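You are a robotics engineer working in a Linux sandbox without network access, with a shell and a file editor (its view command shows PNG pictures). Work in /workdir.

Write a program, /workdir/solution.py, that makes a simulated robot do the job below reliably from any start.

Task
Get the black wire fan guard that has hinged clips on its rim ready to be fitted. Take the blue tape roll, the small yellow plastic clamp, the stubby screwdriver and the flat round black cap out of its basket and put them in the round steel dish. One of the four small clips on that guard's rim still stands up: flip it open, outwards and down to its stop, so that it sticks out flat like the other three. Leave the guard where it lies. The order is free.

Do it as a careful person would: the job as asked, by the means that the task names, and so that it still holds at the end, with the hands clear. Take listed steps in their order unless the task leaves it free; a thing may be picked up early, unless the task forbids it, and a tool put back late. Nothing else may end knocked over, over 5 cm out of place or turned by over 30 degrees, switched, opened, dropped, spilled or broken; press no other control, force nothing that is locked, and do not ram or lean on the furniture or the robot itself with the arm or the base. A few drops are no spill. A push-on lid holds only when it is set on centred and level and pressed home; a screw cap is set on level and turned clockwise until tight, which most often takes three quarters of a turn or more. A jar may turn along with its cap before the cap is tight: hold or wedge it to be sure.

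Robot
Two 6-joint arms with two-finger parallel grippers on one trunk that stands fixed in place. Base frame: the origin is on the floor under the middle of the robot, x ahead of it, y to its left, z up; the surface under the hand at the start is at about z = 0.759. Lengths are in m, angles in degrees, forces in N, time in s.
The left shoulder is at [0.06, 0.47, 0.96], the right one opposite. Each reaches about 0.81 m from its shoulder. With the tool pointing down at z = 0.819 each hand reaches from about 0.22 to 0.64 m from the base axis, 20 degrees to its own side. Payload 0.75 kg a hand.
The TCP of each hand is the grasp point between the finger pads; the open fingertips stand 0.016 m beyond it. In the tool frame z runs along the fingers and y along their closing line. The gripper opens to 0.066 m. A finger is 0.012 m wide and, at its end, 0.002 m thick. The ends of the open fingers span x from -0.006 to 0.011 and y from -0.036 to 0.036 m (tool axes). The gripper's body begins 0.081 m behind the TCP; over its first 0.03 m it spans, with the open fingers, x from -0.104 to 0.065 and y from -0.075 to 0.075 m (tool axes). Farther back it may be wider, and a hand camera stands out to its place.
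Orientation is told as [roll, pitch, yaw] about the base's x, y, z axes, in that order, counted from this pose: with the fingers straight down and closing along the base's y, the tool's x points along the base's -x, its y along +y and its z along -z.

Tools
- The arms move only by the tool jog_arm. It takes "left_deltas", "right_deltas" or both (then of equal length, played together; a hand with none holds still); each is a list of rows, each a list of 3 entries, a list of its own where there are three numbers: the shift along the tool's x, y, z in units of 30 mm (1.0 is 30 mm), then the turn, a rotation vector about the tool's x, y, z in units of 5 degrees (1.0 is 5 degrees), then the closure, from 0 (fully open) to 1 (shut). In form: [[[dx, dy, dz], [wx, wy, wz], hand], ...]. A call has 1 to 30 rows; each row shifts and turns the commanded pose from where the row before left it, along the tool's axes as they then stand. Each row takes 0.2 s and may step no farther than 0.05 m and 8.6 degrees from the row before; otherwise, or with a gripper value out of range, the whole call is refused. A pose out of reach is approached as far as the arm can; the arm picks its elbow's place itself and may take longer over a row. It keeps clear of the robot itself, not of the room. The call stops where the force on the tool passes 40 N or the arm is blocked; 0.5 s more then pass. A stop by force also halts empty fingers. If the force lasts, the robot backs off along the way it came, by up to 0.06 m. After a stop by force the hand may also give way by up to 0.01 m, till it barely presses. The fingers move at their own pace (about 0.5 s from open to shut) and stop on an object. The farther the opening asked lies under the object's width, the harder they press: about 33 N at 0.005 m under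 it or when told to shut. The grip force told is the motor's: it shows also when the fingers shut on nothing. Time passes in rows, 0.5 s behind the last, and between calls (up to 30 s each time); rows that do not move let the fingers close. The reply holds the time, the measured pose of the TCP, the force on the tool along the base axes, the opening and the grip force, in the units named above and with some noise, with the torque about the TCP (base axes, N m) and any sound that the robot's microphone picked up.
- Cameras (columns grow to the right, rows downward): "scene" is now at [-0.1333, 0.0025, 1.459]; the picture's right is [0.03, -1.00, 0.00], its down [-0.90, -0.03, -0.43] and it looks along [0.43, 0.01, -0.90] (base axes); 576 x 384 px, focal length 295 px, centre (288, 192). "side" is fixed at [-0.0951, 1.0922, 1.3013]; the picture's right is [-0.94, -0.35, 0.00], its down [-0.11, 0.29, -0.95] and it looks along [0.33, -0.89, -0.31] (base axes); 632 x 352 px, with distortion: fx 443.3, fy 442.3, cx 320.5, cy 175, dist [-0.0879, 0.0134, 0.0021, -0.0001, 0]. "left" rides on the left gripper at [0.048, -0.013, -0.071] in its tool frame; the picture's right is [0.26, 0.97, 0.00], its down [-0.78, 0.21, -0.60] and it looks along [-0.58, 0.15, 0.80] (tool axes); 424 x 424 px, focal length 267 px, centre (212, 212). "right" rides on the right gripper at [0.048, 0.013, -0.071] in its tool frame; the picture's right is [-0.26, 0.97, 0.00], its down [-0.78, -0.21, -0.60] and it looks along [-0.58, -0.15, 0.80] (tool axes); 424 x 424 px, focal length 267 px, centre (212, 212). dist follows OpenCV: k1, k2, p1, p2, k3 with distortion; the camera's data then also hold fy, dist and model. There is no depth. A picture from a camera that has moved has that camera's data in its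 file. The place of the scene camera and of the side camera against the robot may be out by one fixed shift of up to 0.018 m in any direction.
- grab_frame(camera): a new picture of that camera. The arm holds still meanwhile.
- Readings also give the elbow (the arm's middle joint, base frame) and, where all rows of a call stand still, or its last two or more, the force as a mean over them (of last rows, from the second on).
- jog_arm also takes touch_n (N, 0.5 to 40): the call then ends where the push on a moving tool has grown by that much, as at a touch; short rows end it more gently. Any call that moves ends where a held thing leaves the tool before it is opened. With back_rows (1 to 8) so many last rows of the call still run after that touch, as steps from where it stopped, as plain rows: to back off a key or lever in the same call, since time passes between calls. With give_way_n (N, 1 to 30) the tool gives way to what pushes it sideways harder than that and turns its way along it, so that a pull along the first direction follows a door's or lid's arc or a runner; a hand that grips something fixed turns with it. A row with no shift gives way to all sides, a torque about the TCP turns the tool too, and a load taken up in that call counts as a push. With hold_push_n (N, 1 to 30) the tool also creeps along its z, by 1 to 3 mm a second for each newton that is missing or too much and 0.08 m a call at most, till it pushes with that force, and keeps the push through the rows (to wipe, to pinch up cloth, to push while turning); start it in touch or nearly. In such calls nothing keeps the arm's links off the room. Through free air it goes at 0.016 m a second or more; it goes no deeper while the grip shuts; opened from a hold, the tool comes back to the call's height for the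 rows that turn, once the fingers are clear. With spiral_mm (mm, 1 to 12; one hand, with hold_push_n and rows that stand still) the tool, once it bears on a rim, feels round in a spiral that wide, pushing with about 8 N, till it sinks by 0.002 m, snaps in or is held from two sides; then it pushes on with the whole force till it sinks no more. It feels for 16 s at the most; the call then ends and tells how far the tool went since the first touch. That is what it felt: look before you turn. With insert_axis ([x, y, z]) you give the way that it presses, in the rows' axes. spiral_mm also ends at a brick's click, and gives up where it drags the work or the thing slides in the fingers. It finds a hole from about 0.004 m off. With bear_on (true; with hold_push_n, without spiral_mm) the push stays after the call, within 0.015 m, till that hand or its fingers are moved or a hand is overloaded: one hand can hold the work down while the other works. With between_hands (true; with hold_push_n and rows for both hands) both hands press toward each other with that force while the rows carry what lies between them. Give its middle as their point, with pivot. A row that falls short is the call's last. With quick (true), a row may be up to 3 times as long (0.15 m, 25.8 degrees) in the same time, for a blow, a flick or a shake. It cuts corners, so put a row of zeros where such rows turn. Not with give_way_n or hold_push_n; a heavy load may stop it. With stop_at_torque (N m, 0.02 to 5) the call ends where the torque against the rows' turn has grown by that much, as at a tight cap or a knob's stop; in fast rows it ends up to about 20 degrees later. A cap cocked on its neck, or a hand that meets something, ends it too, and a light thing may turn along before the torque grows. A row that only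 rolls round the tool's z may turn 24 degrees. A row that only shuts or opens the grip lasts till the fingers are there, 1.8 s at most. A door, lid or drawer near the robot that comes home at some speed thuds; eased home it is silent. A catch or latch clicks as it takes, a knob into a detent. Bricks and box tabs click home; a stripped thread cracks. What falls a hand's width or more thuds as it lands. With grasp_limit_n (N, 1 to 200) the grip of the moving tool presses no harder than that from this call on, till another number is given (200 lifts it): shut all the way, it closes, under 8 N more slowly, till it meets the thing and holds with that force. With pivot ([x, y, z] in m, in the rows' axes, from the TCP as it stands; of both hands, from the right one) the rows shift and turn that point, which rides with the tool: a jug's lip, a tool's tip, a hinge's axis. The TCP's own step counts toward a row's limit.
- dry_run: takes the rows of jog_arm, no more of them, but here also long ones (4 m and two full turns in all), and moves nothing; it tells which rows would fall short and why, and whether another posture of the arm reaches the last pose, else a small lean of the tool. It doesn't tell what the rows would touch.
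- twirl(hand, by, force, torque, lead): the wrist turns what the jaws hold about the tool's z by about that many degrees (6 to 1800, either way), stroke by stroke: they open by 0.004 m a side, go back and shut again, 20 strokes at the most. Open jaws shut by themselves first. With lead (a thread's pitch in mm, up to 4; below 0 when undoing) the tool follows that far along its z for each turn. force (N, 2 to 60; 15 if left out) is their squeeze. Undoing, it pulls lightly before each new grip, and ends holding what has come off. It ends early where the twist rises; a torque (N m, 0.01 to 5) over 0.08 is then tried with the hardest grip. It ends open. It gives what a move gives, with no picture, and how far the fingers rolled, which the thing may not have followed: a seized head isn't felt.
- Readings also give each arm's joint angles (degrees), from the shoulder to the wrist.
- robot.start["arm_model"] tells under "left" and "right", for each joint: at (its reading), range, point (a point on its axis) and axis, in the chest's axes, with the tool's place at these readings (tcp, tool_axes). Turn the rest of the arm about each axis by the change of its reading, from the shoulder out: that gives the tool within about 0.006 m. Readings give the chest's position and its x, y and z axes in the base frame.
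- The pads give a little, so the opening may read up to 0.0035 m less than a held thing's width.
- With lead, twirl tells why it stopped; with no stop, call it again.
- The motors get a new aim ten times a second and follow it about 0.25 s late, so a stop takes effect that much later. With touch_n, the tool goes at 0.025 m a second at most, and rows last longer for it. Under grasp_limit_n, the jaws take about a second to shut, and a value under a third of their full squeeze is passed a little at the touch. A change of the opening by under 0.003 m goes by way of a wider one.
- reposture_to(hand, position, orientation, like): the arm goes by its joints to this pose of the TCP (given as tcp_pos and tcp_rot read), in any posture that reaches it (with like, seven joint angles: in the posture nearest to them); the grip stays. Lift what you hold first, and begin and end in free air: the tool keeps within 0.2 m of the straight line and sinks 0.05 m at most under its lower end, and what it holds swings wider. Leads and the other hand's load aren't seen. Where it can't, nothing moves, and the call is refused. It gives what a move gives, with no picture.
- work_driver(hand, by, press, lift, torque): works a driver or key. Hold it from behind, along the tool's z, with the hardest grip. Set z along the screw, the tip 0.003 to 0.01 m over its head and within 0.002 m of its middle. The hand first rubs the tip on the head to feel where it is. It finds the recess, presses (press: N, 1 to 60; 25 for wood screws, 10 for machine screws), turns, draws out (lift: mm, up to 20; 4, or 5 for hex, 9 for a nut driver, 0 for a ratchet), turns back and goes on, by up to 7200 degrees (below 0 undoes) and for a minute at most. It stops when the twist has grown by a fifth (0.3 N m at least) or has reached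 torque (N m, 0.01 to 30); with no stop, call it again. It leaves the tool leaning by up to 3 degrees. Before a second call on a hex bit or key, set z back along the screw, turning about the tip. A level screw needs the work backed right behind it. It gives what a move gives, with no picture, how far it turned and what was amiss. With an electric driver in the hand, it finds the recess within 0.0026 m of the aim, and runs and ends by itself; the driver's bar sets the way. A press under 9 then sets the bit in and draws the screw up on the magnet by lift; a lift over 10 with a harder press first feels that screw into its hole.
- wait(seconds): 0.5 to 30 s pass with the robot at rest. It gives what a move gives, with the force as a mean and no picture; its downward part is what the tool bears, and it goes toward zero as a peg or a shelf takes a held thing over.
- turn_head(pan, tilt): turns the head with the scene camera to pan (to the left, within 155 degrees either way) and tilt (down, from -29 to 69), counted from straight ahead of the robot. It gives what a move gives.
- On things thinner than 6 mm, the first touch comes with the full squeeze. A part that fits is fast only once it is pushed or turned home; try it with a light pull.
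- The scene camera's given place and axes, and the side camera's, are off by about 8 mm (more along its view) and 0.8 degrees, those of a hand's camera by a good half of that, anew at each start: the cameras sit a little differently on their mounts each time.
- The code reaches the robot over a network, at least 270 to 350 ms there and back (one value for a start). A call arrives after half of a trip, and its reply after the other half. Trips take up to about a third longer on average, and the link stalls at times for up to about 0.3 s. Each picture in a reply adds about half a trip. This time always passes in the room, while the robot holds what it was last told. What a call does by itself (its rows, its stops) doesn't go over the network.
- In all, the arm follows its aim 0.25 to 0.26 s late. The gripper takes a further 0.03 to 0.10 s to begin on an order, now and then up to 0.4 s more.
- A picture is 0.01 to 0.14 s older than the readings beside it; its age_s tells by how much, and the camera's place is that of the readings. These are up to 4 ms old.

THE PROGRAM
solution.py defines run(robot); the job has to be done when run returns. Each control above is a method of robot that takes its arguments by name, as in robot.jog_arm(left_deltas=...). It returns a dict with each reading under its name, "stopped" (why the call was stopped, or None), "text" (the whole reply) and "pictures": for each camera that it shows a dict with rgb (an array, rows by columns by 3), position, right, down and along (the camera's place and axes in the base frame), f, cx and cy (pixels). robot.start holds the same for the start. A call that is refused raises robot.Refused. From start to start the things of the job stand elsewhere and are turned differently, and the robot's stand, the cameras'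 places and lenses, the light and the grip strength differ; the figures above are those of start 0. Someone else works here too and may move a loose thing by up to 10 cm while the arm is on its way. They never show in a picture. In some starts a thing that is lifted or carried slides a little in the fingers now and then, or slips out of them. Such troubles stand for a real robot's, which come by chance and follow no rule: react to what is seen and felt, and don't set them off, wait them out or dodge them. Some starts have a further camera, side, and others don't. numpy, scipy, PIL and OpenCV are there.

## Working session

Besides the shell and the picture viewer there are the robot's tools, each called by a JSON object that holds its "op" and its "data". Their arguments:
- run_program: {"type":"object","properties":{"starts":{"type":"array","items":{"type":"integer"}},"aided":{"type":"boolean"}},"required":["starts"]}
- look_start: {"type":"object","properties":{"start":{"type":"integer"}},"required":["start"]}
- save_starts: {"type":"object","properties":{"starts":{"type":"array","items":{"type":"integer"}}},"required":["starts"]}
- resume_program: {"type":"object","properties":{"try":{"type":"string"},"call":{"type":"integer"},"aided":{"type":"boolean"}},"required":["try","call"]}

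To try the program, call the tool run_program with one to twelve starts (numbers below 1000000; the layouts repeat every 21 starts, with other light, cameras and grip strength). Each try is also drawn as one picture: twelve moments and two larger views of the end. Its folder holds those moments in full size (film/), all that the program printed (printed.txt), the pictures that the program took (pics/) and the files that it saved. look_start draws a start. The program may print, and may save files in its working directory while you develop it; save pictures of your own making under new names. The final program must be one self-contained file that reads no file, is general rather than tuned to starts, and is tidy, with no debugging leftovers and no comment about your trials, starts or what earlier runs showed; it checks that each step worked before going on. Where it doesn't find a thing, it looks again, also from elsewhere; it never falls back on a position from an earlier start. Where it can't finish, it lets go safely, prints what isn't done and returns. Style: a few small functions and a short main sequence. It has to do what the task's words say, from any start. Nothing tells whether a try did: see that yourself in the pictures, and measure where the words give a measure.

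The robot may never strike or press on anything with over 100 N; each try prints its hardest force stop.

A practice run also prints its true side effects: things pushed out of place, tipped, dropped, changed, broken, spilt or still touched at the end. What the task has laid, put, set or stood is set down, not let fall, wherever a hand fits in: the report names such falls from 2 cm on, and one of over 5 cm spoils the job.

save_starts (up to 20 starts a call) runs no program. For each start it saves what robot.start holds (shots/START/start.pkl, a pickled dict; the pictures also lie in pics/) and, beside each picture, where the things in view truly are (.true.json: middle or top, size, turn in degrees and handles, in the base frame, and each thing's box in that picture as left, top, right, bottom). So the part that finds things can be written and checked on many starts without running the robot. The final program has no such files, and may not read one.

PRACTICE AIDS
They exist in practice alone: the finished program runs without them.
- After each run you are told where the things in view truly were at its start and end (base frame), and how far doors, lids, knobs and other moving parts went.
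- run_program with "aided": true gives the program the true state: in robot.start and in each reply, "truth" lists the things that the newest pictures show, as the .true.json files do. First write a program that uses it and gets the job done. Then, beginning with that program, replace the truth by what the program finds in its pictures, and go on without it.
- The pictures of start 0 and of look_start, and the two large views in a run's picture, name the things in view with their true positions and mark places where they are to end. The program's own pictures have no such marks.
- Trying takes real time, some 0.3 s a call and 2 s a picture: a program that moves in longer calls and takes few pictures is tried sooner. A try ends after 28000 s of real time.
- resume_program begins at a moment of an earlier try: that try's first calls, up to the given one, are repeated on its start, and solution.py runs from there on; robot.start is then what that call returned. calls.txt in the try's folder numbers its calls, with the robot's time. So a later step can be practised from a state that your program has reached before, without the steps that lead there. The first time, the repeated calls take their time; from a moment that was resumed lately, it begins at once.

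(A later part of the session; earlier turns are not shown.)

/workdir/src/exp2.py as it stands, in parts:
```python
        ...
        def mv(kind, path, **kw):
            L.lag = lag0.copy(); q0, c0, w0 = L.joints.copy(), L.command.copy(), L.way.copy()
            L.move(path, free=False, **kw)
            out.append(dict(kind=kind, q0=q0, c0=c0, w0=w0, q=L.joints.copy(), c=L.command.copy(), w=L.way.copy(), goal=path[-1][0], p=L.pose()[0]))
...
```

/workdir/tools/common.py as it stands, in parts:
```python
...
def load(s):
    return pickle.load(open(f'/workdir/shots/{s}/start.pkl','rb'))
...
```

```bash
cd /workdir; ls; ls src tools runs; cat src/a_head.py src/b_arm.py
```

```text
pics
runs
shots
solution.py
src
start0
tools
runs:
003_start0
004_start0
004_start1
004_start6
005_start0
006_start1
006_start2
006_start3

src:
a_head.py
b_arm.py
c_view.py
dev.py
exp1.py
exp2.py

tools:
base.py
common.py
gfit.py
kin.py
mont.py
replay.py
"""Empty the fan guard's basket into the steel dish and flip its standing clip open.

The readings of a hand are some degrees off, so each arm calibrates itself: its camera against its own
fingertips, and its wrist against the rings of the guard. Poses are those of the fingertips' middle.
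"""
import cv2
import numpy as np
from scipy import ndimage
from scipy.optimize import least_squares
from scipy.spatial.transform import Rotation

TABLE = 0.759
UP = np.array([0.0, 0.0, 1.0])

# The gripper, in tool axes from the TCP.
OPEN = 0.066
TIP = np.array([0.0027, 0.0, 0.0155])
FINGER = [(0.0, -0.005, 0.005, 0.002), (0.02, -0.0085, 0.0093, 0.0095), (0.04, -0.012, 0.014, 0.018),
          (0.05, -0.014, 0.021, 0.022), (0.07, -0.017, 0.024, 0.028)]  # way up, from x, to x, thickness
JOINTS = [0, 1, 3, 4, 5, 6]

# The guard and the dish: circles of (radius, height, width, look), look 0 a dark wire, else an edge.
RIM_R, RIM_Z = 0.130, TABLE + 0.043
GUARD_RINGS = [(RIM_R, RIM_Z, 0.0045, 0), (0.1001, TABLE + 0.0094, 0.0025, 0), (0.0233, TABLE + 0.002, 0.003, -1)]


# ---------------------------------------------------------------- geometry

def turn(axis, angle):
    return cv2.Rodrigues(np.asarray(axis, float) * angle)[0]


def turn_between(first, second):
    """The rotation vector, in base axes, that takes the first orientation to the second."""
    return Rotation.from_matrix(second @ first.T).as_rotvec()


def heading(angle):
    return np.stack([np.cos(angle), np.sin(angle)], -1)


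def bearing(vector):
    return np.arctan2(vector[..., 1], vector[..., 0])


def wrap(angle):
    return (angle + np.pi) % (2 * np.pi) - np.pi


def at(xy, z):
    xy = np.asarray(xy)[..., :2]
    return np.concatenate([xy, np.broadcast_to(np.asarray(z)[..., None], xy.shape[:-1] + (1,))], -1)


def circle(centre, radius, z, count):
    return at(centre + radius * heading(np.arange(count) * 2 * np.pi / count), z)


def attitude(yaw, lean=0.0):
    """Tool axes with the fingers down, leaning toward the yaw; they close level and across it."""
    return turn(UP, yaw) @ turn([0, -1, 0], lean) @ np.diag([-1.0, 1.0, -1.0])


# ---------------------------------------------------------------- arms

class Interrupted(Exception):
    """A move ended early."""


class Arm:
    """An arm that is steered by its joints' angles, making up for their offsets and their friction."""

    def __init__(self, robot, side):
        model = robot.start["arm_model"][side]
        chest = np.array(robot.start["chest position"])
        self.robot, self.side, self.sign = robot, side, 1 if side == "left" else -1
        self.zero = np.radians(model["at"])[JOINTS]
        self.range = np.radians(model["range"])[JOINTS]
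        self.points = np.array(model["point"])[JOINTS] + chest
        self.axes = np.array([model["axis"][j] / np.linalg.norm(model["axis"][j]) for j in JOINTS])
        self.tool = Rotation.from_matrix(np.transpose(model["tool_axes"])).as_matrix()
        self.tip = np.array(model["tcp"]) + chest + self.tool @ TIP
        self.shoulder = self.points[1]
        self.lens = np.array([0.0481, -0.0125 * self.sign, -0.0712]) - TIP
        self.lens_axes = Rotation.from_matrix(np.transpose([[0.256 * self.sign, 0.9667, 0.0],
                                                            [-0.7757, 0.2054 * self.sign, -0.5968],
                                                            [-0.5769, 0.1527 * self.sign, 0.8024]])).as_matrix()
        self.error = np.zeros(3)  # offsets of the two wrist joints, and of the height
        self.lag = np.radians([[0.2, 1.7, 0.25, 0.0, 0.4, 0.3], [-0.2, -0.4, -0.6, -0.4, -0.2, -0.1]])
        self.way = np.zeros(6, int)  # row of the lag: 1 where the joint last moved up
        self.opening = OPEN
        self.read(robot.start)
        self.command = self.joints.copy()

    def forward(self, joints, error=np.zeros(3)):
        """Pose and Jacobian of the fingertips at these readings."""
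        axes, shift, lines = np.eye(3), error[2] * UP, []
        for axis, point, angle in zip(self.axes, self.points, joints - self.zero + np.r_[0, 0, 0, error[:2], 0]):
            lines.append((axes @ axis, axes @ point + shift))
            joint = turn(axis, angle)
            shift, axes = shift + axes @ (point - joint @ point), axes @ joint
        tip = axes @ self.tip + shift
        spins, points = np.array(lines).transpose(1, 0, 2)
        return tip, axes @ self.tool, np.vstack([np.cross(spins, tip - points).T, spins.T])

    def inverse(self, place, axes, joints, error=np.zeros(3)):
        for _ in range(40):
            tip, tool, jacobian = self.forward(joints, error)
            miss = np.r_[place - tip, turn_between(tool, axes)]
            if np.abs(miss).max() < 2e-5:
                break
            step = np.linalg.solve(jacobian.T @ jacobian + 1e-4 * np.eye(6), jacobian.T @ miss)
            joints = np.clip(joints + np.clip(step, -0.3, 0.3), *self.range.T)
        return joints

    def pose(self):
        return self.forward(self.joints, self.error)[:2]

    def read(self, reply):
        axes = Rotation.from_euler("xyz", reply[self.side + "_tcp_rot"], degrees=True).as_matrix() @ attitude(0.0)
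        rough = np.radians(reply[self.side + "_joint angles"])[JOINTS]
        self.joints = self.inverse(reply[self.side + "_tcp_pos"] + axes @ TIP, axes, rough)
        self.gap = reply[self.side + "_finger_gap"]

    def play(self, commands, rest, **options):
        """Run through these commanded joint angles, then stand still for some rows."""
        closure = float(np.clip(1 - self.opening / OPEN, 0, 1))
        poses = [self.forward(joints)[:2] for joints in [self.command] + commands]
        rows = []
        for (place, axes), (goal, goal_axes) in zip(poses, poses[1:]):
            shift = axes.T @ (goal - goal_axes @ TIP - place + axes @ TIP)
            spin = np.degrees(axes.T @ turn_between(axes, goal_axes))
            parts = int(max(np.linalg.norm(shift) / 0.049, np.linalg.norm(spin) / 8.5)) + 1
            for part in range(parts):
                step = Rotation.from_rotvec(-spin * part / parts, degrees=True).apply(shift / parts)
                rows.append([(step / 0.03).tolist(), (spin / parts / 5).tolist(), closure])
        rows += [[[0, 0, 0], [0, 0, 0], closure]] * rest
        for first in range(0, len(rows), 30):
            reply = self.robot.jog_arm(**{self.side + "_deltas": rows[first:first + 30]}, **options)
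            self.read(reply)
            if reply["stopped"]:
                self.command = self.joints - self.lag.mean(0)
                raise Interrupted(reply["stopped"])
        self.command = commands[-1] if commands else self.command

    def move(self, path, step=0.035, rest=0, free=True):
        """Go along straight lines through the poses of the path; a free move also measures the lag."""
        joints, commands, run = self.joints, [], np.zeros(6)
        place, axes = self.pose()
        for goal, goal_axes in path:
            spin = turn_between(axes, goal_axes)
            count = int(max(np.linalg.norm(goal - place) / step, np.linalg.norm(spin) / 0.125)) + 1
            for share in np.arange(1, count + 1) / count:
                after = self.inverse(place + share * (goal - place), turn(spin, share) @ axes, joints, self.error)
                way = np.where(np.abs(after - joints) > 3e-4, after > joints, self.way).astype(int)
                run = np.where(way == self.way, run, 0) + np.abs(after - joints)
                joints, self.way = after, way
                commands.append(joints - self.lag[way, range(6)])
            place, axes = goal, goal_axes
        self.play(commands, rest)
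        if free:
            seen = self.joints - self.command
            known = self.lag[self.way, range(6)]
            short = (self.joints - joints) * (1 - 2 * self.way) > 0
            self.lag[self.way, range(6)] = np.where((run > 0.003) | short, seen, known)

    def settle(self, place, axes, within=0.0012):
        """Go to a pose in free air and correct until the fingertips are there."""
        for _ in range(4):
            self.move([(place, axes)], rest=1)
            if np.linalg.norm(self.pose()[0] - place) < within:
                break

    def grip(self, opening, **options):
        self.opening = opening
        self.play([], 2, **options)

    def look(self):
        return View(self.robot.grab_frame(camera=self.side)["pictures"][self.side], self)
```

```bash
cd /workdir; cat src/c_view.py src/dev.py; cat src/exp1.py; cat src/exp2.py
```

```text
# ---------------------------------------------------------------- pictures

class View:
    """A picture and its camera's pose; that of a hand's camera follows the arm's calibration."""

    def __init__(self, picture, arm=None):
        self.rgb = picture["rgb"].astype(np.float32)
        self.focal, self.middle = picture["f"], np.array([picture["cx"], picture["cy"]]) - 0.5
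        self.place = np.array(picture["position"])
        self.axes = np.transpose([picture["right"], picture["down"], picture["along"]])
        self.arm = arm
        if arm:
            self.joints = arm.joints
            self.aim(arm.error)
            self.raw = self.rgb.mean(2)
            for side in (1, -1):
                sections = finger_shape(side, arm.gap)
                for pair in zip(sections, sections[1:]):
                    self.hide(np.vstack(pair))

    def aim(self, error):
        self.tip, self.tool, _ = self.arm.forward(self.joints, error)
        self.place, self.axes = self.tip + self.tool @ self.arm.lens, self.tool @ self.arm.lens_axes

    def hide(self, points):
        """Blank what lies behind the hull of these points, given in tool axes."""
        hull = cv2.convexHull(self.project(self.tip + points @ self.tool.T).round().astype(np.int32))
        mask = cv2.fillConvexPoly(np.zeros(self.rgb.shape[:2], np.uint8), hull, 1)
        self.rgb[cv2.dilate(mask, np.ones((7, 7), np.uint8)) > 0] = np.nan

    def project(self, points):
        local = (points - self.place) @ self.axes
        return self.middle + self.focal * local[..., :2] / np.maximum(local[..., 2:], 0.005)

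    def sample(self, pixels):
        """The colours at these pixels, not a number where nothing is seen."""
        flat = pixels.reshape(len(pixels), -1, 2).astype(np.float32)
        colours = cv2.remap(self.rgb, flat, None, cv2.INTER_LINEAR, borderValue=(np.nan,) * 3)
        return colours.reshape(pixels.shape[:-1] + (3,))

    def plan(self, centre, z, half, cell):
        """The level plane at this height as seen from above: the cells' places and colours."""
        places = centre + grid(half, cell)
        return places, self.sample(self.project(at(places, z)))


def grid(half, cell):
    line = np.arange(-round(half / cell), round(half / cell) + 1) * cell
    return np.stack(np.meshgrid(line, line, indexing="ij"), -1)


def shade(colours):
    return np.log(colours.mean(-1) + 10)


def finger_shape(side, gap):
    """Corners of a finger's cross sections, in tool axes from the fingertips' middle."""
    return np.array([[[x, side * (gap / 2 + y), -up] for x in (back, front) for y in (0, thick)]
                     for up, back, front, thick in FINGER])


def calibrate_lens(arm, views):
    """Find where the camera sits from the outline of the open fingertips."""
    image = np.sqrt(cv2.GaussianBlur(np.mean([view.raw for view in views], 0), (0, 0), 1.0))
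    outline = np.array([[0.0093, 0.0423, -0.02], [0.0048, 0.0345, 0], [0.0048, 0.033, 0],
                        [-0.0048, 0.033, 0], [-0.0085, 0.033, -0.02]])
    share = np.linspace(0.1, 0.9, 8)[:, None, None]
    for half, cell in ((0.015, 0.0012), (0.0016, 0.0004), (0.0004, 0.0002)):
        line = grid(half, cell)[:, 0, 0]
        trials = arm.lens + np.stack(np.meshgrid(line, line, line), -1).reshape(-1, 3)
        contrast = 0
        for side in (1, -1):
            local = (outline[:, None] * [1, side, 1] - trials) @ arm.lens_axes
            pixels = views[0].middle + views[0].focal * local[..., :2] / local[..., 2:]
            for first in (0, 2, 3):
                edge = pixels[first + 1] - pixels[first]
                outward = edge[:, ::-1] * [-side, side] / np.linalg.norm(edge, axis=1, keepdims=True)
                for way in (1, -1):
                    spots = pixels[first] + share * edge + 1.5 * way * outward
                    contrast += way * ndimage.map_coordinates(image, spots.T[::-1], order=1).sum(1)
        arm.lens = trials[np.argmax(contrast)]


def trace_ring(view, centre, ring, reach):
    """Look across a circle for its image: its points from the centre, their pixels and the normals there."""
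    radius, z, width, look = ring
    count = int(40 + 900 * radius)
    points = circle(centre, radius, z, count)
    pixels = view.project(points)
    along = np.roll(pixels, -1, 0) - np.roll(pixels, 1, 0)
    along /= np.linalg.norm(along, axis=1, keepdims=True) + 1e-9
    normal = along[:, ::-1] * [-1, 1]
    scale = view.focal / np.maximum((points - view.place) @ view.axes[:, 2], 0.03)
    offsets = np.arange(-int(6 * reach / width) - 8, int(6 * reach / width) + 9) * width / 6
    spots = offsets[:, None, None] * normal[:, None, None] + np.linspace(-0.002, 0.002, 7)[:, None] * along[:, None, None]
    profile = view.sample(pixels[:, None, None] + scale[:, None, None, None] * spots).mean(2)
    profile = np.sqrt(profile.mean(-1)) / 5 if look else shade(profile)
    mean = lambda *steps: np.mean([np.roll(profile, -step, 1) for step in steps], 0)
    if look:
        response = look * (mean(1, 2, 3) - mean(-1, -2, -3))
    else:
        response = np.minimum(mean(-7, -6, -5), mean(5, 6, 7)) - mean(-2, -1, 0, 1, 2)
    response, offsets = response[:, 7:-7], offsets[7:-7]
    peak = np.nan_to_num(response).argmax(1)
    near = np.abs(np.arange(len(offsets)) - peak[:, None]) <= 4
    height = response[np.arange(count), peak]
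    weights = np.where(near, np.maximum(response - 0.6 * height[:, None], 0), 0)
    found = (height > 0.1) & np.isfinite(weights).all(1) & (peak > 0) & (peak < len(offsets) - 1)
    offset = (weights[found] * offsets).sum(1) / weights[found].sum(1)
    return (points - at(centre, 0.0))[found], pixels[found] + (offset * scale[found])[:, None] * normal[found], normal[found]


def fit_rings(view, centre, rings, doubt):
    """Fit the rings' centre and the arm's error to a view; also tells how many points agree."""
    before = view.arm.error
    state = np.r_[before, centre]
    for reach, used in ((0.012, rings[:1]), (0.006, rings[:1]), (0.006, rings), (0.003, rings), (0.002, rings)):
        traces = [trace_ring(view, state[3:], ring, reach) for ring in used]
        points, pixels, normals = (np.concatenate(part) for part in zip(*traces))
        slack = max(0.6, 200 * reach)

        def misses(trial):
            view.aim(trial[:3])
            miss = ((view.project(points + at(trial[3:], 0.0)) - pixels) * normals).sum(1) / slack
            return np.r_[np.sign(miss) * np.sqrt(np.log1p(miss ** 2)), 2 * (trial[:3] - before) / doubt,
                         (trial[3:] - centre) / 0.05]

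        state = least_squares(misses, state, x_scale=[0.005, 0.005, 0.001, 0.001, 0.001], max_nfev=20).x
        agree = int((np.abs(misses(state)[:len(points)]) < 1).sum())
    return state[3:], state[:3], agree


def best_match(places, features, patterns):
    """The place where the feature maps agree best with the patterns, and that score."""
    score = sum(cv2.filter2D(np.nan_to_num(feature).astype(np.float32), -1, pattern.astype(np.float32),
                             borderType=cv2.BORDER_CONSTANT) for feature, pattern in zip(features, patterns))
    best = np.unravel_index(np.argmax(score), score.shape)
    return places[best], float(score[best])


def spot_guard(view, near, half):
    """The guard's rim is a thin dark circle."""
    places, colours = view.plan(near, RIM_Z, half + 0.14, 0.002)
    level = shade(colours)
    wire = cv2.morphologyEx(np.nan_to_num(level, nan=0.0), cv2.MORPH_BLACKHAT, np.ones((7, 7), np.uint8))
    wire = np.where(np.isfinite(level), np.minimum(wire, 1.2), 0)
    band = lambda radius: np.exp(-((np.linalg.norm(grid(0.15, 0.002), axis=-1) - radius) / 0.003) ** 2)
    pattern = band(RIM_R) - 0.5 * band(RIM_R + 0.012) - 0.5 * band(RIM_R - 0.012)
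    return best_match(places, [wire], [pattern / band(RIM_R).sum()])


# ---- development only
import pickle as _pk
class Rec:
    def __init__(s, robot):
        s._r = robot; s.start = robot.start; s.Refused = robot.Refused; s.log = []; s.last = robot.start; s.truth = {}
        s.f = open('dev.txt', 'w'); s.n = 0; s._t(robot.start)
    def _t(s, r):
        for t in r.get('truth', []): s.truth[t['name']] = t
    def __getattr__(s, name):
        fn = getattr(s._r, name)
        def call(**kw):
            r = fn(**kw); s.n += 1; s._t(r)
            if name == 'grab_frame':
                s.log.append(dict(n=s.n, pic=r['pictures'], state={k: v for k, v in s.last.items() if k not in ('pictures', 'arm_model')}, truth=dict(s.truth), extra=EXTRA()))
            elif 'time_s' in r: s.last = r
            if r.get('stopped'): say('STOPPED', r['stopped'], '|', r['text'][:300].replace('\n', ';'))
            for line in r['text'].split('\n'):
                if 'sound' in line or 'heard' in line: say('SOUND', line)
            return r
        return call
    def save(s):
        _pk.dump(dict(start=s.start, log=s.log), open('log.pkl', 'wb')); s.f.flush()
REC = None
ARMS = []
def EXTRA(): return {a.side: dict(error=a.error.copy(), lens=a.lens.copy(), joints=a.joints.copy(), gap=a.gap) for a in ARMS}
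def say(*a):
    a = [np.array2string(x, precision=4, suppress_small=True) if isinstance(x, np.ndarray) else (round(float(x), 4) if isinstance(x, (float, np.floating)) else x) for x in a]
    print(f'[{REC.n} {REC.last["time_s"]:.0f}s]', *a, file=REC.f, flush=True)
_init = Arm.__init__
def _init2(self, *a): _init(self, *a); ARMS.append(self)
Arm.__init__ = _init2
_move = Arm.move
def _move2(self, path, **kw):
    _move(self, path, **kw); p, R = self.pose()
    say('   mv', self.side[0], path[-1][0], 'err', ((p - path[-1][0]) * 1e3).round(1), np.degrees(turn_between(path[-1][1], R)).round(1), 'gap', self.gap, 'F', REC.last[self.side + '_ft_force'])
Arm.move = _move2
def tr(name):
    t = REC.truth[name]; return {k: t[k] for k in ('centre', 'yaw', 'tilt', 'now') if k in t}
def run(robot):
    global REC
    robot = REC = Rec(robot)
    try: go(robot)
    finally: robot.save()
def go(robot):
    T = robot.truth
    g0 = np.array(T['rear fan guard']['centre'][:2]); d0 = np.array(T['steel parts dish']['centre'][:2])
    L, R = Arm(robot, 'left'), Arm(robot, 'right')
    R.move([(np.array([0.28, -0.42, 0.95]), attitude(0.3))])
    def calib(A, g, tips):
        views = []
        for p, yaw in tips:
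            A.move([(p, attitude(yaw))], rest=1); views.append(A.look())
        calibrate_lens(A, views); say('lens', A.lens + TIP)
        for v in views:
            v.aim(A.error); g, sc = spot_guard(v, g, 0.06)
            g, A.error, n = fit_rings(v, g, GUARD_RINGS, np.array([0.06, 0.06, 0.01])); say('guard', g, sc, np.degrees(A.error[:2]), A.error[2], n)
        return g
    g = calib(L, g0, [(at(g0 - 0.055 * heading(y), 0.96), y) for y in (-1.2, 0.0)])
    off = g - g0
    def refit():
        v = L.look(); gg, e, n = fit_rings(v, g, GUARD_RINGS, np.array([0.01, 0.01, 0.002])); say('refit', gg - g, np.degrees(e[:2]), e[2], n)
    # clip
    piv = np.array(T['left front guard clip']['pivot'][:2]) - g0; az = bearing(piv); A = attitude(az + np.pi / 2)
    def arc(a, r=0.020): return at(g + (RIM_R + r * np.sin(np.radians(a))) * heading(az), RIM_Z + r * np.cos(np.radians(a)))
    L.settle(at(g + 0.13 * heading(az) - 0.03 * heading(az + np.pi / 2), 0.85), A); refit()
    L.opening = 0.0
    L.settle(arc(-40) + [0, 0, 0.02], A); L.settle(arc(-40, 0.023), A)
    for a in (-10, 15, 40, 60, 80, 95, 105, 115):
        L.move([(arc(a), A)], step=0.004, free=False, rest=1); robot.grab_frame(camera='side'); L.look()
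        say('arc', a, tr('left front guard clip'), tr('rear fan guard'))
    L.move([(arc(115) + [0, 0, 0.05], A)]); L.grip(OPEN); refit(); say(tr('left front guard clip'), tr('rear fan guard'))
    # things
    spots = {'base cap': (0.30, 0.04), 'plain yoke clamp': (0.30, -0.03), 'stubby screwdriver': (0.40, 0.02), 'insulating tape': (0.47, 0.06)}
    for name, yaw, z, opening, shift in (('base cap', -0.9, 0.7655, OPEN, (0, 0)), ('plain yoke clamp', -0.785, 0.765, 0.035, (0, 0)), ('stubby screwdriver', 0.0, 0.769, 0.056, (-0.024, 0)), ('insulating tape', 0.0, 0.769, 0.032, (0, 0.0235))):
        c = np.array(T[name]['centre'][:2]) + off + shift; A = attitude(yaw)
        L.settle(at(c, 0.825), A); refit(); L.opening = opening
        L.settle(at(c, z + 0.025), A)
        L.move([(at(c, z), A)], step=0.006, rest=1, free=False); L.look()
        if name in ('base cap', 'plain yoke clamp'):
            L.move([(at(c, z - 0.006), A)], step=0.003, rest=1, free=False); L.look(); say(tr('rear fan guard'))
            L.move([(at(c, z), A)], step=0.003, rest=1, free=False)
        L.grip(0.0); say('gap', L.gap, robot.last['left_finger_force']); L.look()
        L.move([(at(c, z + 0.02), A)], step=0.01); L.look(); say(name, tr(name), tr('rear fan guard'), L.gap)
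        s = np.array(spots[name]) + off
        L.move([(at(c, 0.83), A), (at(s, 0.83), A), (at(s, z + 0.015), A)]); L.look()
        L.move([(at(s, z - 0.007), A)], step=0.005, rest=1, free=False); L.look(); say(name, tr(name), L.gap)
        L.grip(min(OPEN, L.gap + 0.012)); L.move([(at(s, 0.83), A)]); L.grip(OPEN); L.look(); say(name, tr(name))
    L.move([(np.array([0.28, 0.42, 0.95]), attitude(-0.3))])
    robot.grab_frame(camera='scene')
    g = calib(R, g0, [(np.array([0.30, -0.05, 0.94]), 1.3), (np.array([0.33, 0.0, 0.88]), 1.4)])
    for s in list(spots.values())[:3]:
        R.settle(at(np.array(s), 0.815), attitude(1.0)); R.look()
    R.move([(np.array([0.33, -0.03, 0.87]), attitude(1.0))])
    for yaw, back, z in ((0.8, 0.03, 0.93), (0.0, 0.01, 0.86), (1.5, 0.0, 0.84), (2.5, 0.02, 0.88), (-0.7, 0.04, 0.85), (0.8, 0.0, 0.82)):
        R.move([(at(d0 - back * heading(yaw), z), attitude(yaw))], rest=1); R.look()
def run(robot):
    global REC
    robot = REC = Rec(robot)
    rng = np.random.default_rng(0); out = []
    L, R = Arm(robot, 'left'), Arm(robot, 'right')
    R.move([(np.array([0.28, -0.42, 0.95]), attitude(0.3))])
    lag0 = np.radians([[0.2, 1.65, 0.15, -0.1, 0.35, 0.25], [-0.15, -0.3, -0.6, -0.4, -0.05, -0.1]])
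    for k in range(24):
        p = np.array([rng.uniform(0.28, 0.42), rng.uniform(0.0, 0.27), rng.uniform(0.85, 0.88)]); A = attitude(rng.uniform(-1.2, 0.3))
        def mv(kind, path, **kw):
            L.lag = lag0.copy(); q0, c0, w0 = L.joints.copy(), L.command.copy(), L.way.copy()
            L.move(path, free=False, **kw)
            out.append(dict(kind=kind, q0=q0, c0=c0, w0=w0, q=L.joints.copy(), c=L.command.copy(), w=L.way.copy(), goal=path[-1][0], p=L.pose()[0]))
        mv('long', [(p + [0, 0, 0.04], A)], rest=k % 2 * 2)
        mv('down', [(p + [0, 0, 0.02], A)], step=0.007, rest=k % 2 * 2)
        mv('small', [(L.pose()[0] + rng.uniform(-0.003, 0.003, 3), A)], rest=1 + k % 2 * 2)
        mv('down2', [(p, A)], step=0.007, rest=k % 2 * 2)
        q0 = L.joints.copy(); L.play([], 3); out[-1]['creep'] = L.joints - q0
    _pk.dump(out, open('mv.pkl', 'wb'))
```

```bash
cd /workdir; cat tools/replay.py tools/common.py; ls shots | head -50; ls shots/0 shots/0/pics
```

```text
import sys, pickle, numpy as np, cv2, glob, os
import types
def module(parts=None):
    parts = parts or sorted(glob.glob('/workdir/src/[a-z]_*.py'))
    m = types.ModuleType('S'); src=''.join(open(p).read() for p in parts)
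    open('/tmp/S_src.py','w').write(src); exec(compile(src,'/tmp/S_src.py','exec'), m.__dict__); return m
class Fake:
    def __init__(s,start): s.start=start
def views(S, run):
    D=pickle.load(open(f'{run}/log.pkl','rb')); arms={k:S.Arm(Fake(D['start']),k) for k in ('left','right')}
    for e in D['log']:
        cam=list(e['pic'])[0]
        if cam in arms:
            a=S.Arm(Fake(D['start']),cam); x=e['extra'][cam]; a.error,a.lens,a.joints,a.gap=x['error'],x['lens'],x['joints'],x['gap']
            yield e,cam,S.View(e['pic'][cam],a)
        else: yield e,cam,S.View(e['pic'][cam])
def sheet(ims,cols,out,labels=None,sc=1):
    ims=[np.ascontiguousarray(np.nan_to_num(i,nan=128).clip(0,255).astype(np.uint8)) for i in ims]
    ims=[np.ascontiguousarray((i if i.ndim==3 else np.dstack([i]*3))[...,::-1]) for i in ims]
    if sc!=1: ims=[cv2.resize(i,None,fx=sc,fy=sc,interpolation=cv2.INTER_AREA if sc<1 else cv2.INTER_CUBIC) for i in ims]
    if labels:
        for i,l in zip(ims,labels): cv2.putText(i,str(l),(3,i.shape[0]-6),0,0.45,(0,0,0),3); cv2.putText(i,str(l),(3,i.shape[0]-6),0,0.45,(0,255,255),1)
    H=max(i.shape[0] for i in ims);W=max(i.shape[1] for i in ims)
    ims=[cv2.copyMakeBorder(i,0,H-i.shape[0],0,W-i.shape[1],0) for i in ims]
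    while len(ims)%cols: ims.append(np.zeros_like(ims[0]))
    cv2.imwrite(out,np.vstack([np.hstack(ims[i:i+cols]) for i in range(0,len(ims),cols)]))
import pickle, json, glob, numpy as np, cv2
def load(s):
    return pickle.load(open(f'/workdir/shots/{s}/start.pkl','rb'))
def truth(s):
    T={}
    for f in glob.glob(f'/workdir/shots/{s}/pics/*.true.json'):
        for t in json.load(open(f))['things']: T.setdefault(t['name'],t)
    return T
0
1
10
11
12
13
14
15
16
17
18
19
2
20
21
22
23
24
25
26
27
28
29
3
30
31
32
33
34
35
36
37
38
39
4
5
6
7
8
9
shots/0:
pics
start.pkl

shots/0/pics:
000_left.json
000_left.png
000_left.true.json
000_right.json
000_right.png
000_right.true.json
000_scene.json
000_scene.png
000_scene.true.json
000_side.json
000_side.png
000_side.true.json
```

View /workdir/start0/pics/000_scene.png

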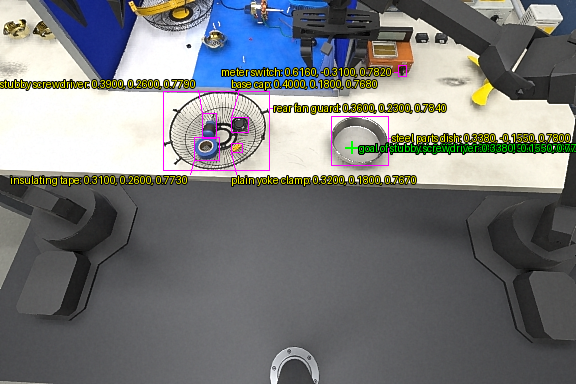

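```bash
cd /workdir; export OMP_NUM_THREADS=1; cat > /tmp/an.py <<'E'
import pickle,numpy as np
np.set_printoptions(precision=2,suppress=True,linewidth=200)
for s in (1,2,3):
    D=pickle.load(open(f'runs/006_start{s}/mv.pkl','rb'))
    print('start',s)
    for kind in ('long','down','small','down2'):
        for par in (0,1):
            E=[d for i,d in enumerate(D) if d['kind']==kind and (i//4)%2==par]
            e=np.array([(d['p']-d['goal'])*1e3 for d in E])
            print(kind,par,'mean',e.mean(0),'sd',e.std(0),'max',np.abs(e).max(0))
    print('creep',np.degrees(np.array([d['creep'] for d in D if 'creep' in d])).std(0))
    for j in range(6):
        for w in (0,1):
            v=np.array([np.degrees((d['q']-d['c'])[j]) for d in D if d['w'][j]==w and abs(d['q'][j]-d['q0'][j])>0.005])
            print('  j',j,'w',w,len(v),v.mean().round(2),v.std().round(2),end=' |')
        print()
E
python3 /tmp/an.py
```

```text
start 1
long 0 mean [-0.68  0.57 -0.91] sd [0.68 1.23 0.75] max [2.23 2.32 2.23]
long 1 mean [-1.31  1.13 -1.5 ] sd [1.51 1.51 1.63] max [5.28 5.9  4.98]
down 0 mean [0.05 0.28 0.59] sd [0.56 0.41 1.11] max [1.21 1.39 1.97]
down 1 mean [-0.05  0.61  0.64] sd [0.49 0.49 0.85] max [0.92 1.29 1.94]
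small 0 mean [-0.43  0.56 -0.91] sd [0.5  0.78 1.48] max [1.45 1.44 3.84]
small 1 mean [-0.74  1.1  -0.87] sd [0.64 0.83 0.86] max [1.75 3.11 2.01]
down2 0 mean [0.02 0.7  0.19] sd [0.45 0.65 2.9 ] max [1.04 1.73 9.21]
down2 1 mean [-0.37  0.67  0.3 ] sd [1.13 1.29 1.78] max [3.77 4.73 4.65]
creep [0.03 0.05 0.06 0.04 0.1  0.04]
  j 0 w 0 17 0.24 0.1 |  j 0 w 1 22 -0.05 0.12 |
  j 1 w 0 18 1.74 0.56 |  j 1 w 1 65 -0.7 0.75 |
  j 2 w 0 19 1.46 3.29 |  j 2 w 1 64 -0.31 0.58 |
  j 3 w 0 3 -0.45 0.12 |  j 3 w 1 2 -0.33 0.14 |
  j 4 w 0 56 0.05 0.39 |  j 4 w 1 27 -0.62 1.38 |
  j 5 w 0 25 0.3 0.25 |  j 5 w 1 24 0.01 0.24 |
start 2
long 0 mean [ 0.1  -0.34 -0.16] sd [1.3  1.08 1.01] max [2.63 1.82 1.8 ]
long 1 mean [-0.89  0.04 -1.29] sd [1.43 1.2  1.83] max [5.13 3.1  4.6 ]
down 0 mean [ 0.05 -0.07  0.68] sd [0.54 0.7  1.74] max [1.17 1.11 4.92]
down 1 mean [-0.15 -0.02  0.22] sd [0.73 0.5  0.89] max [1.34 0.92 2.41]
small 0 mean [-0.09 -0.09 -0.28] sd [0.72 0.6  0.89] max [1.32 1.03 1.64]
small 1 mean [-0.3   0.41 -0.98] sd [1.   0.87 1.23] max [2.53 2.7  4.33]
down2 0 mean [-0.02 -0.49  1.04] sd [0.63 0.65 0.74] max [1.15 1.97 2.29]
down2 1 mean [-0.09  0.08  0.49] sd [0.7  0.62 0.48] max [1.7  1.16 1.25]
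creep [0.03 0.06 0.14 0.04 0.11 0.07]
  j 0 w 0 16 0.17 0.07 |  j 0 w 1 22 -0.09 0.11 |
  j 1 w 0 16 1.76 0.33 |  j 1 w 1 63 -0.49 0.44 |
  j 2 w 0 22 0.54 1.46 |  j 2 w 1 67 -0.53 0.37 |
  j 3 w 0 7 -0.24 0.11 |  j 3 w 1 3 -0.11 0.07 |
  j 4 w 0 57 0.26 0.33 |  j 4 w 1 24 -0.36 0.69 |
  j 5 w 0 25 0.23 0.18 |  j 5 w 1 21 -0.1 0.14 |
start 3
long 0 mean [-0.85  0.24 -0.18] sd [0.9  1.28 1.26] max [2.46 3.06 2.27]
long 1 mean [-1.64  0.19 -0.08] sd [1.29 1.78 1.33] max [3.99 4.53 2.48]
down 0 mean [-1.17 -0.4   0.22] sd [0.7  0.5  2.39] max [2.42 1.1  7.41]
down 1 mean [-1.    0.09  0.74] sd [0.84 0.61 0.6 ] max [2.73 1.57 1.78]
small 0 mean [-1.37 -0.36 -0.49] sd [0.8  0.81 0.78] max [2.71 1.74 1.83]
small 1 mean [-1.55  0.62 -1.13] sd [1.44 1.91 2.37] max [4.34 6.54 6.8 ]
down2 0 mean [-0.96 -0.21  0.09] sd [0.95 0.69 2.39] max [2.72 1.62 7.71]
down2 1 mean [-1.09  0.26 -0.05] sd [0.61 0.47 1.47] max [1.84 0.93 4.38]
creep [0.03 0.12 0.18 0.04 0.11 0.06]
  j 0 w 0 21 0.14 0.12 |  j 0 w 1 25 -0.03 0.12 |
  j 1 w 0 18 1.67 0.71 |  j 1 w 1 63 -0.56 0.39 |
  j 2 w 0 19 0.32 1.15 |  j 2 w 1 70 -0.34 0.61 |
  j 3 w 0 6 -0.07 0.27 |  j 3 w 1 3 -0.04 0.14 |
  j 4 w 0 63 0.18 0.45 |  j 4 w 1 23 -0.16 0.53 |
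  j 5 w 0 23 0.29 0.2 |  j 5 w 1 24 -0.01 0.21 |
```

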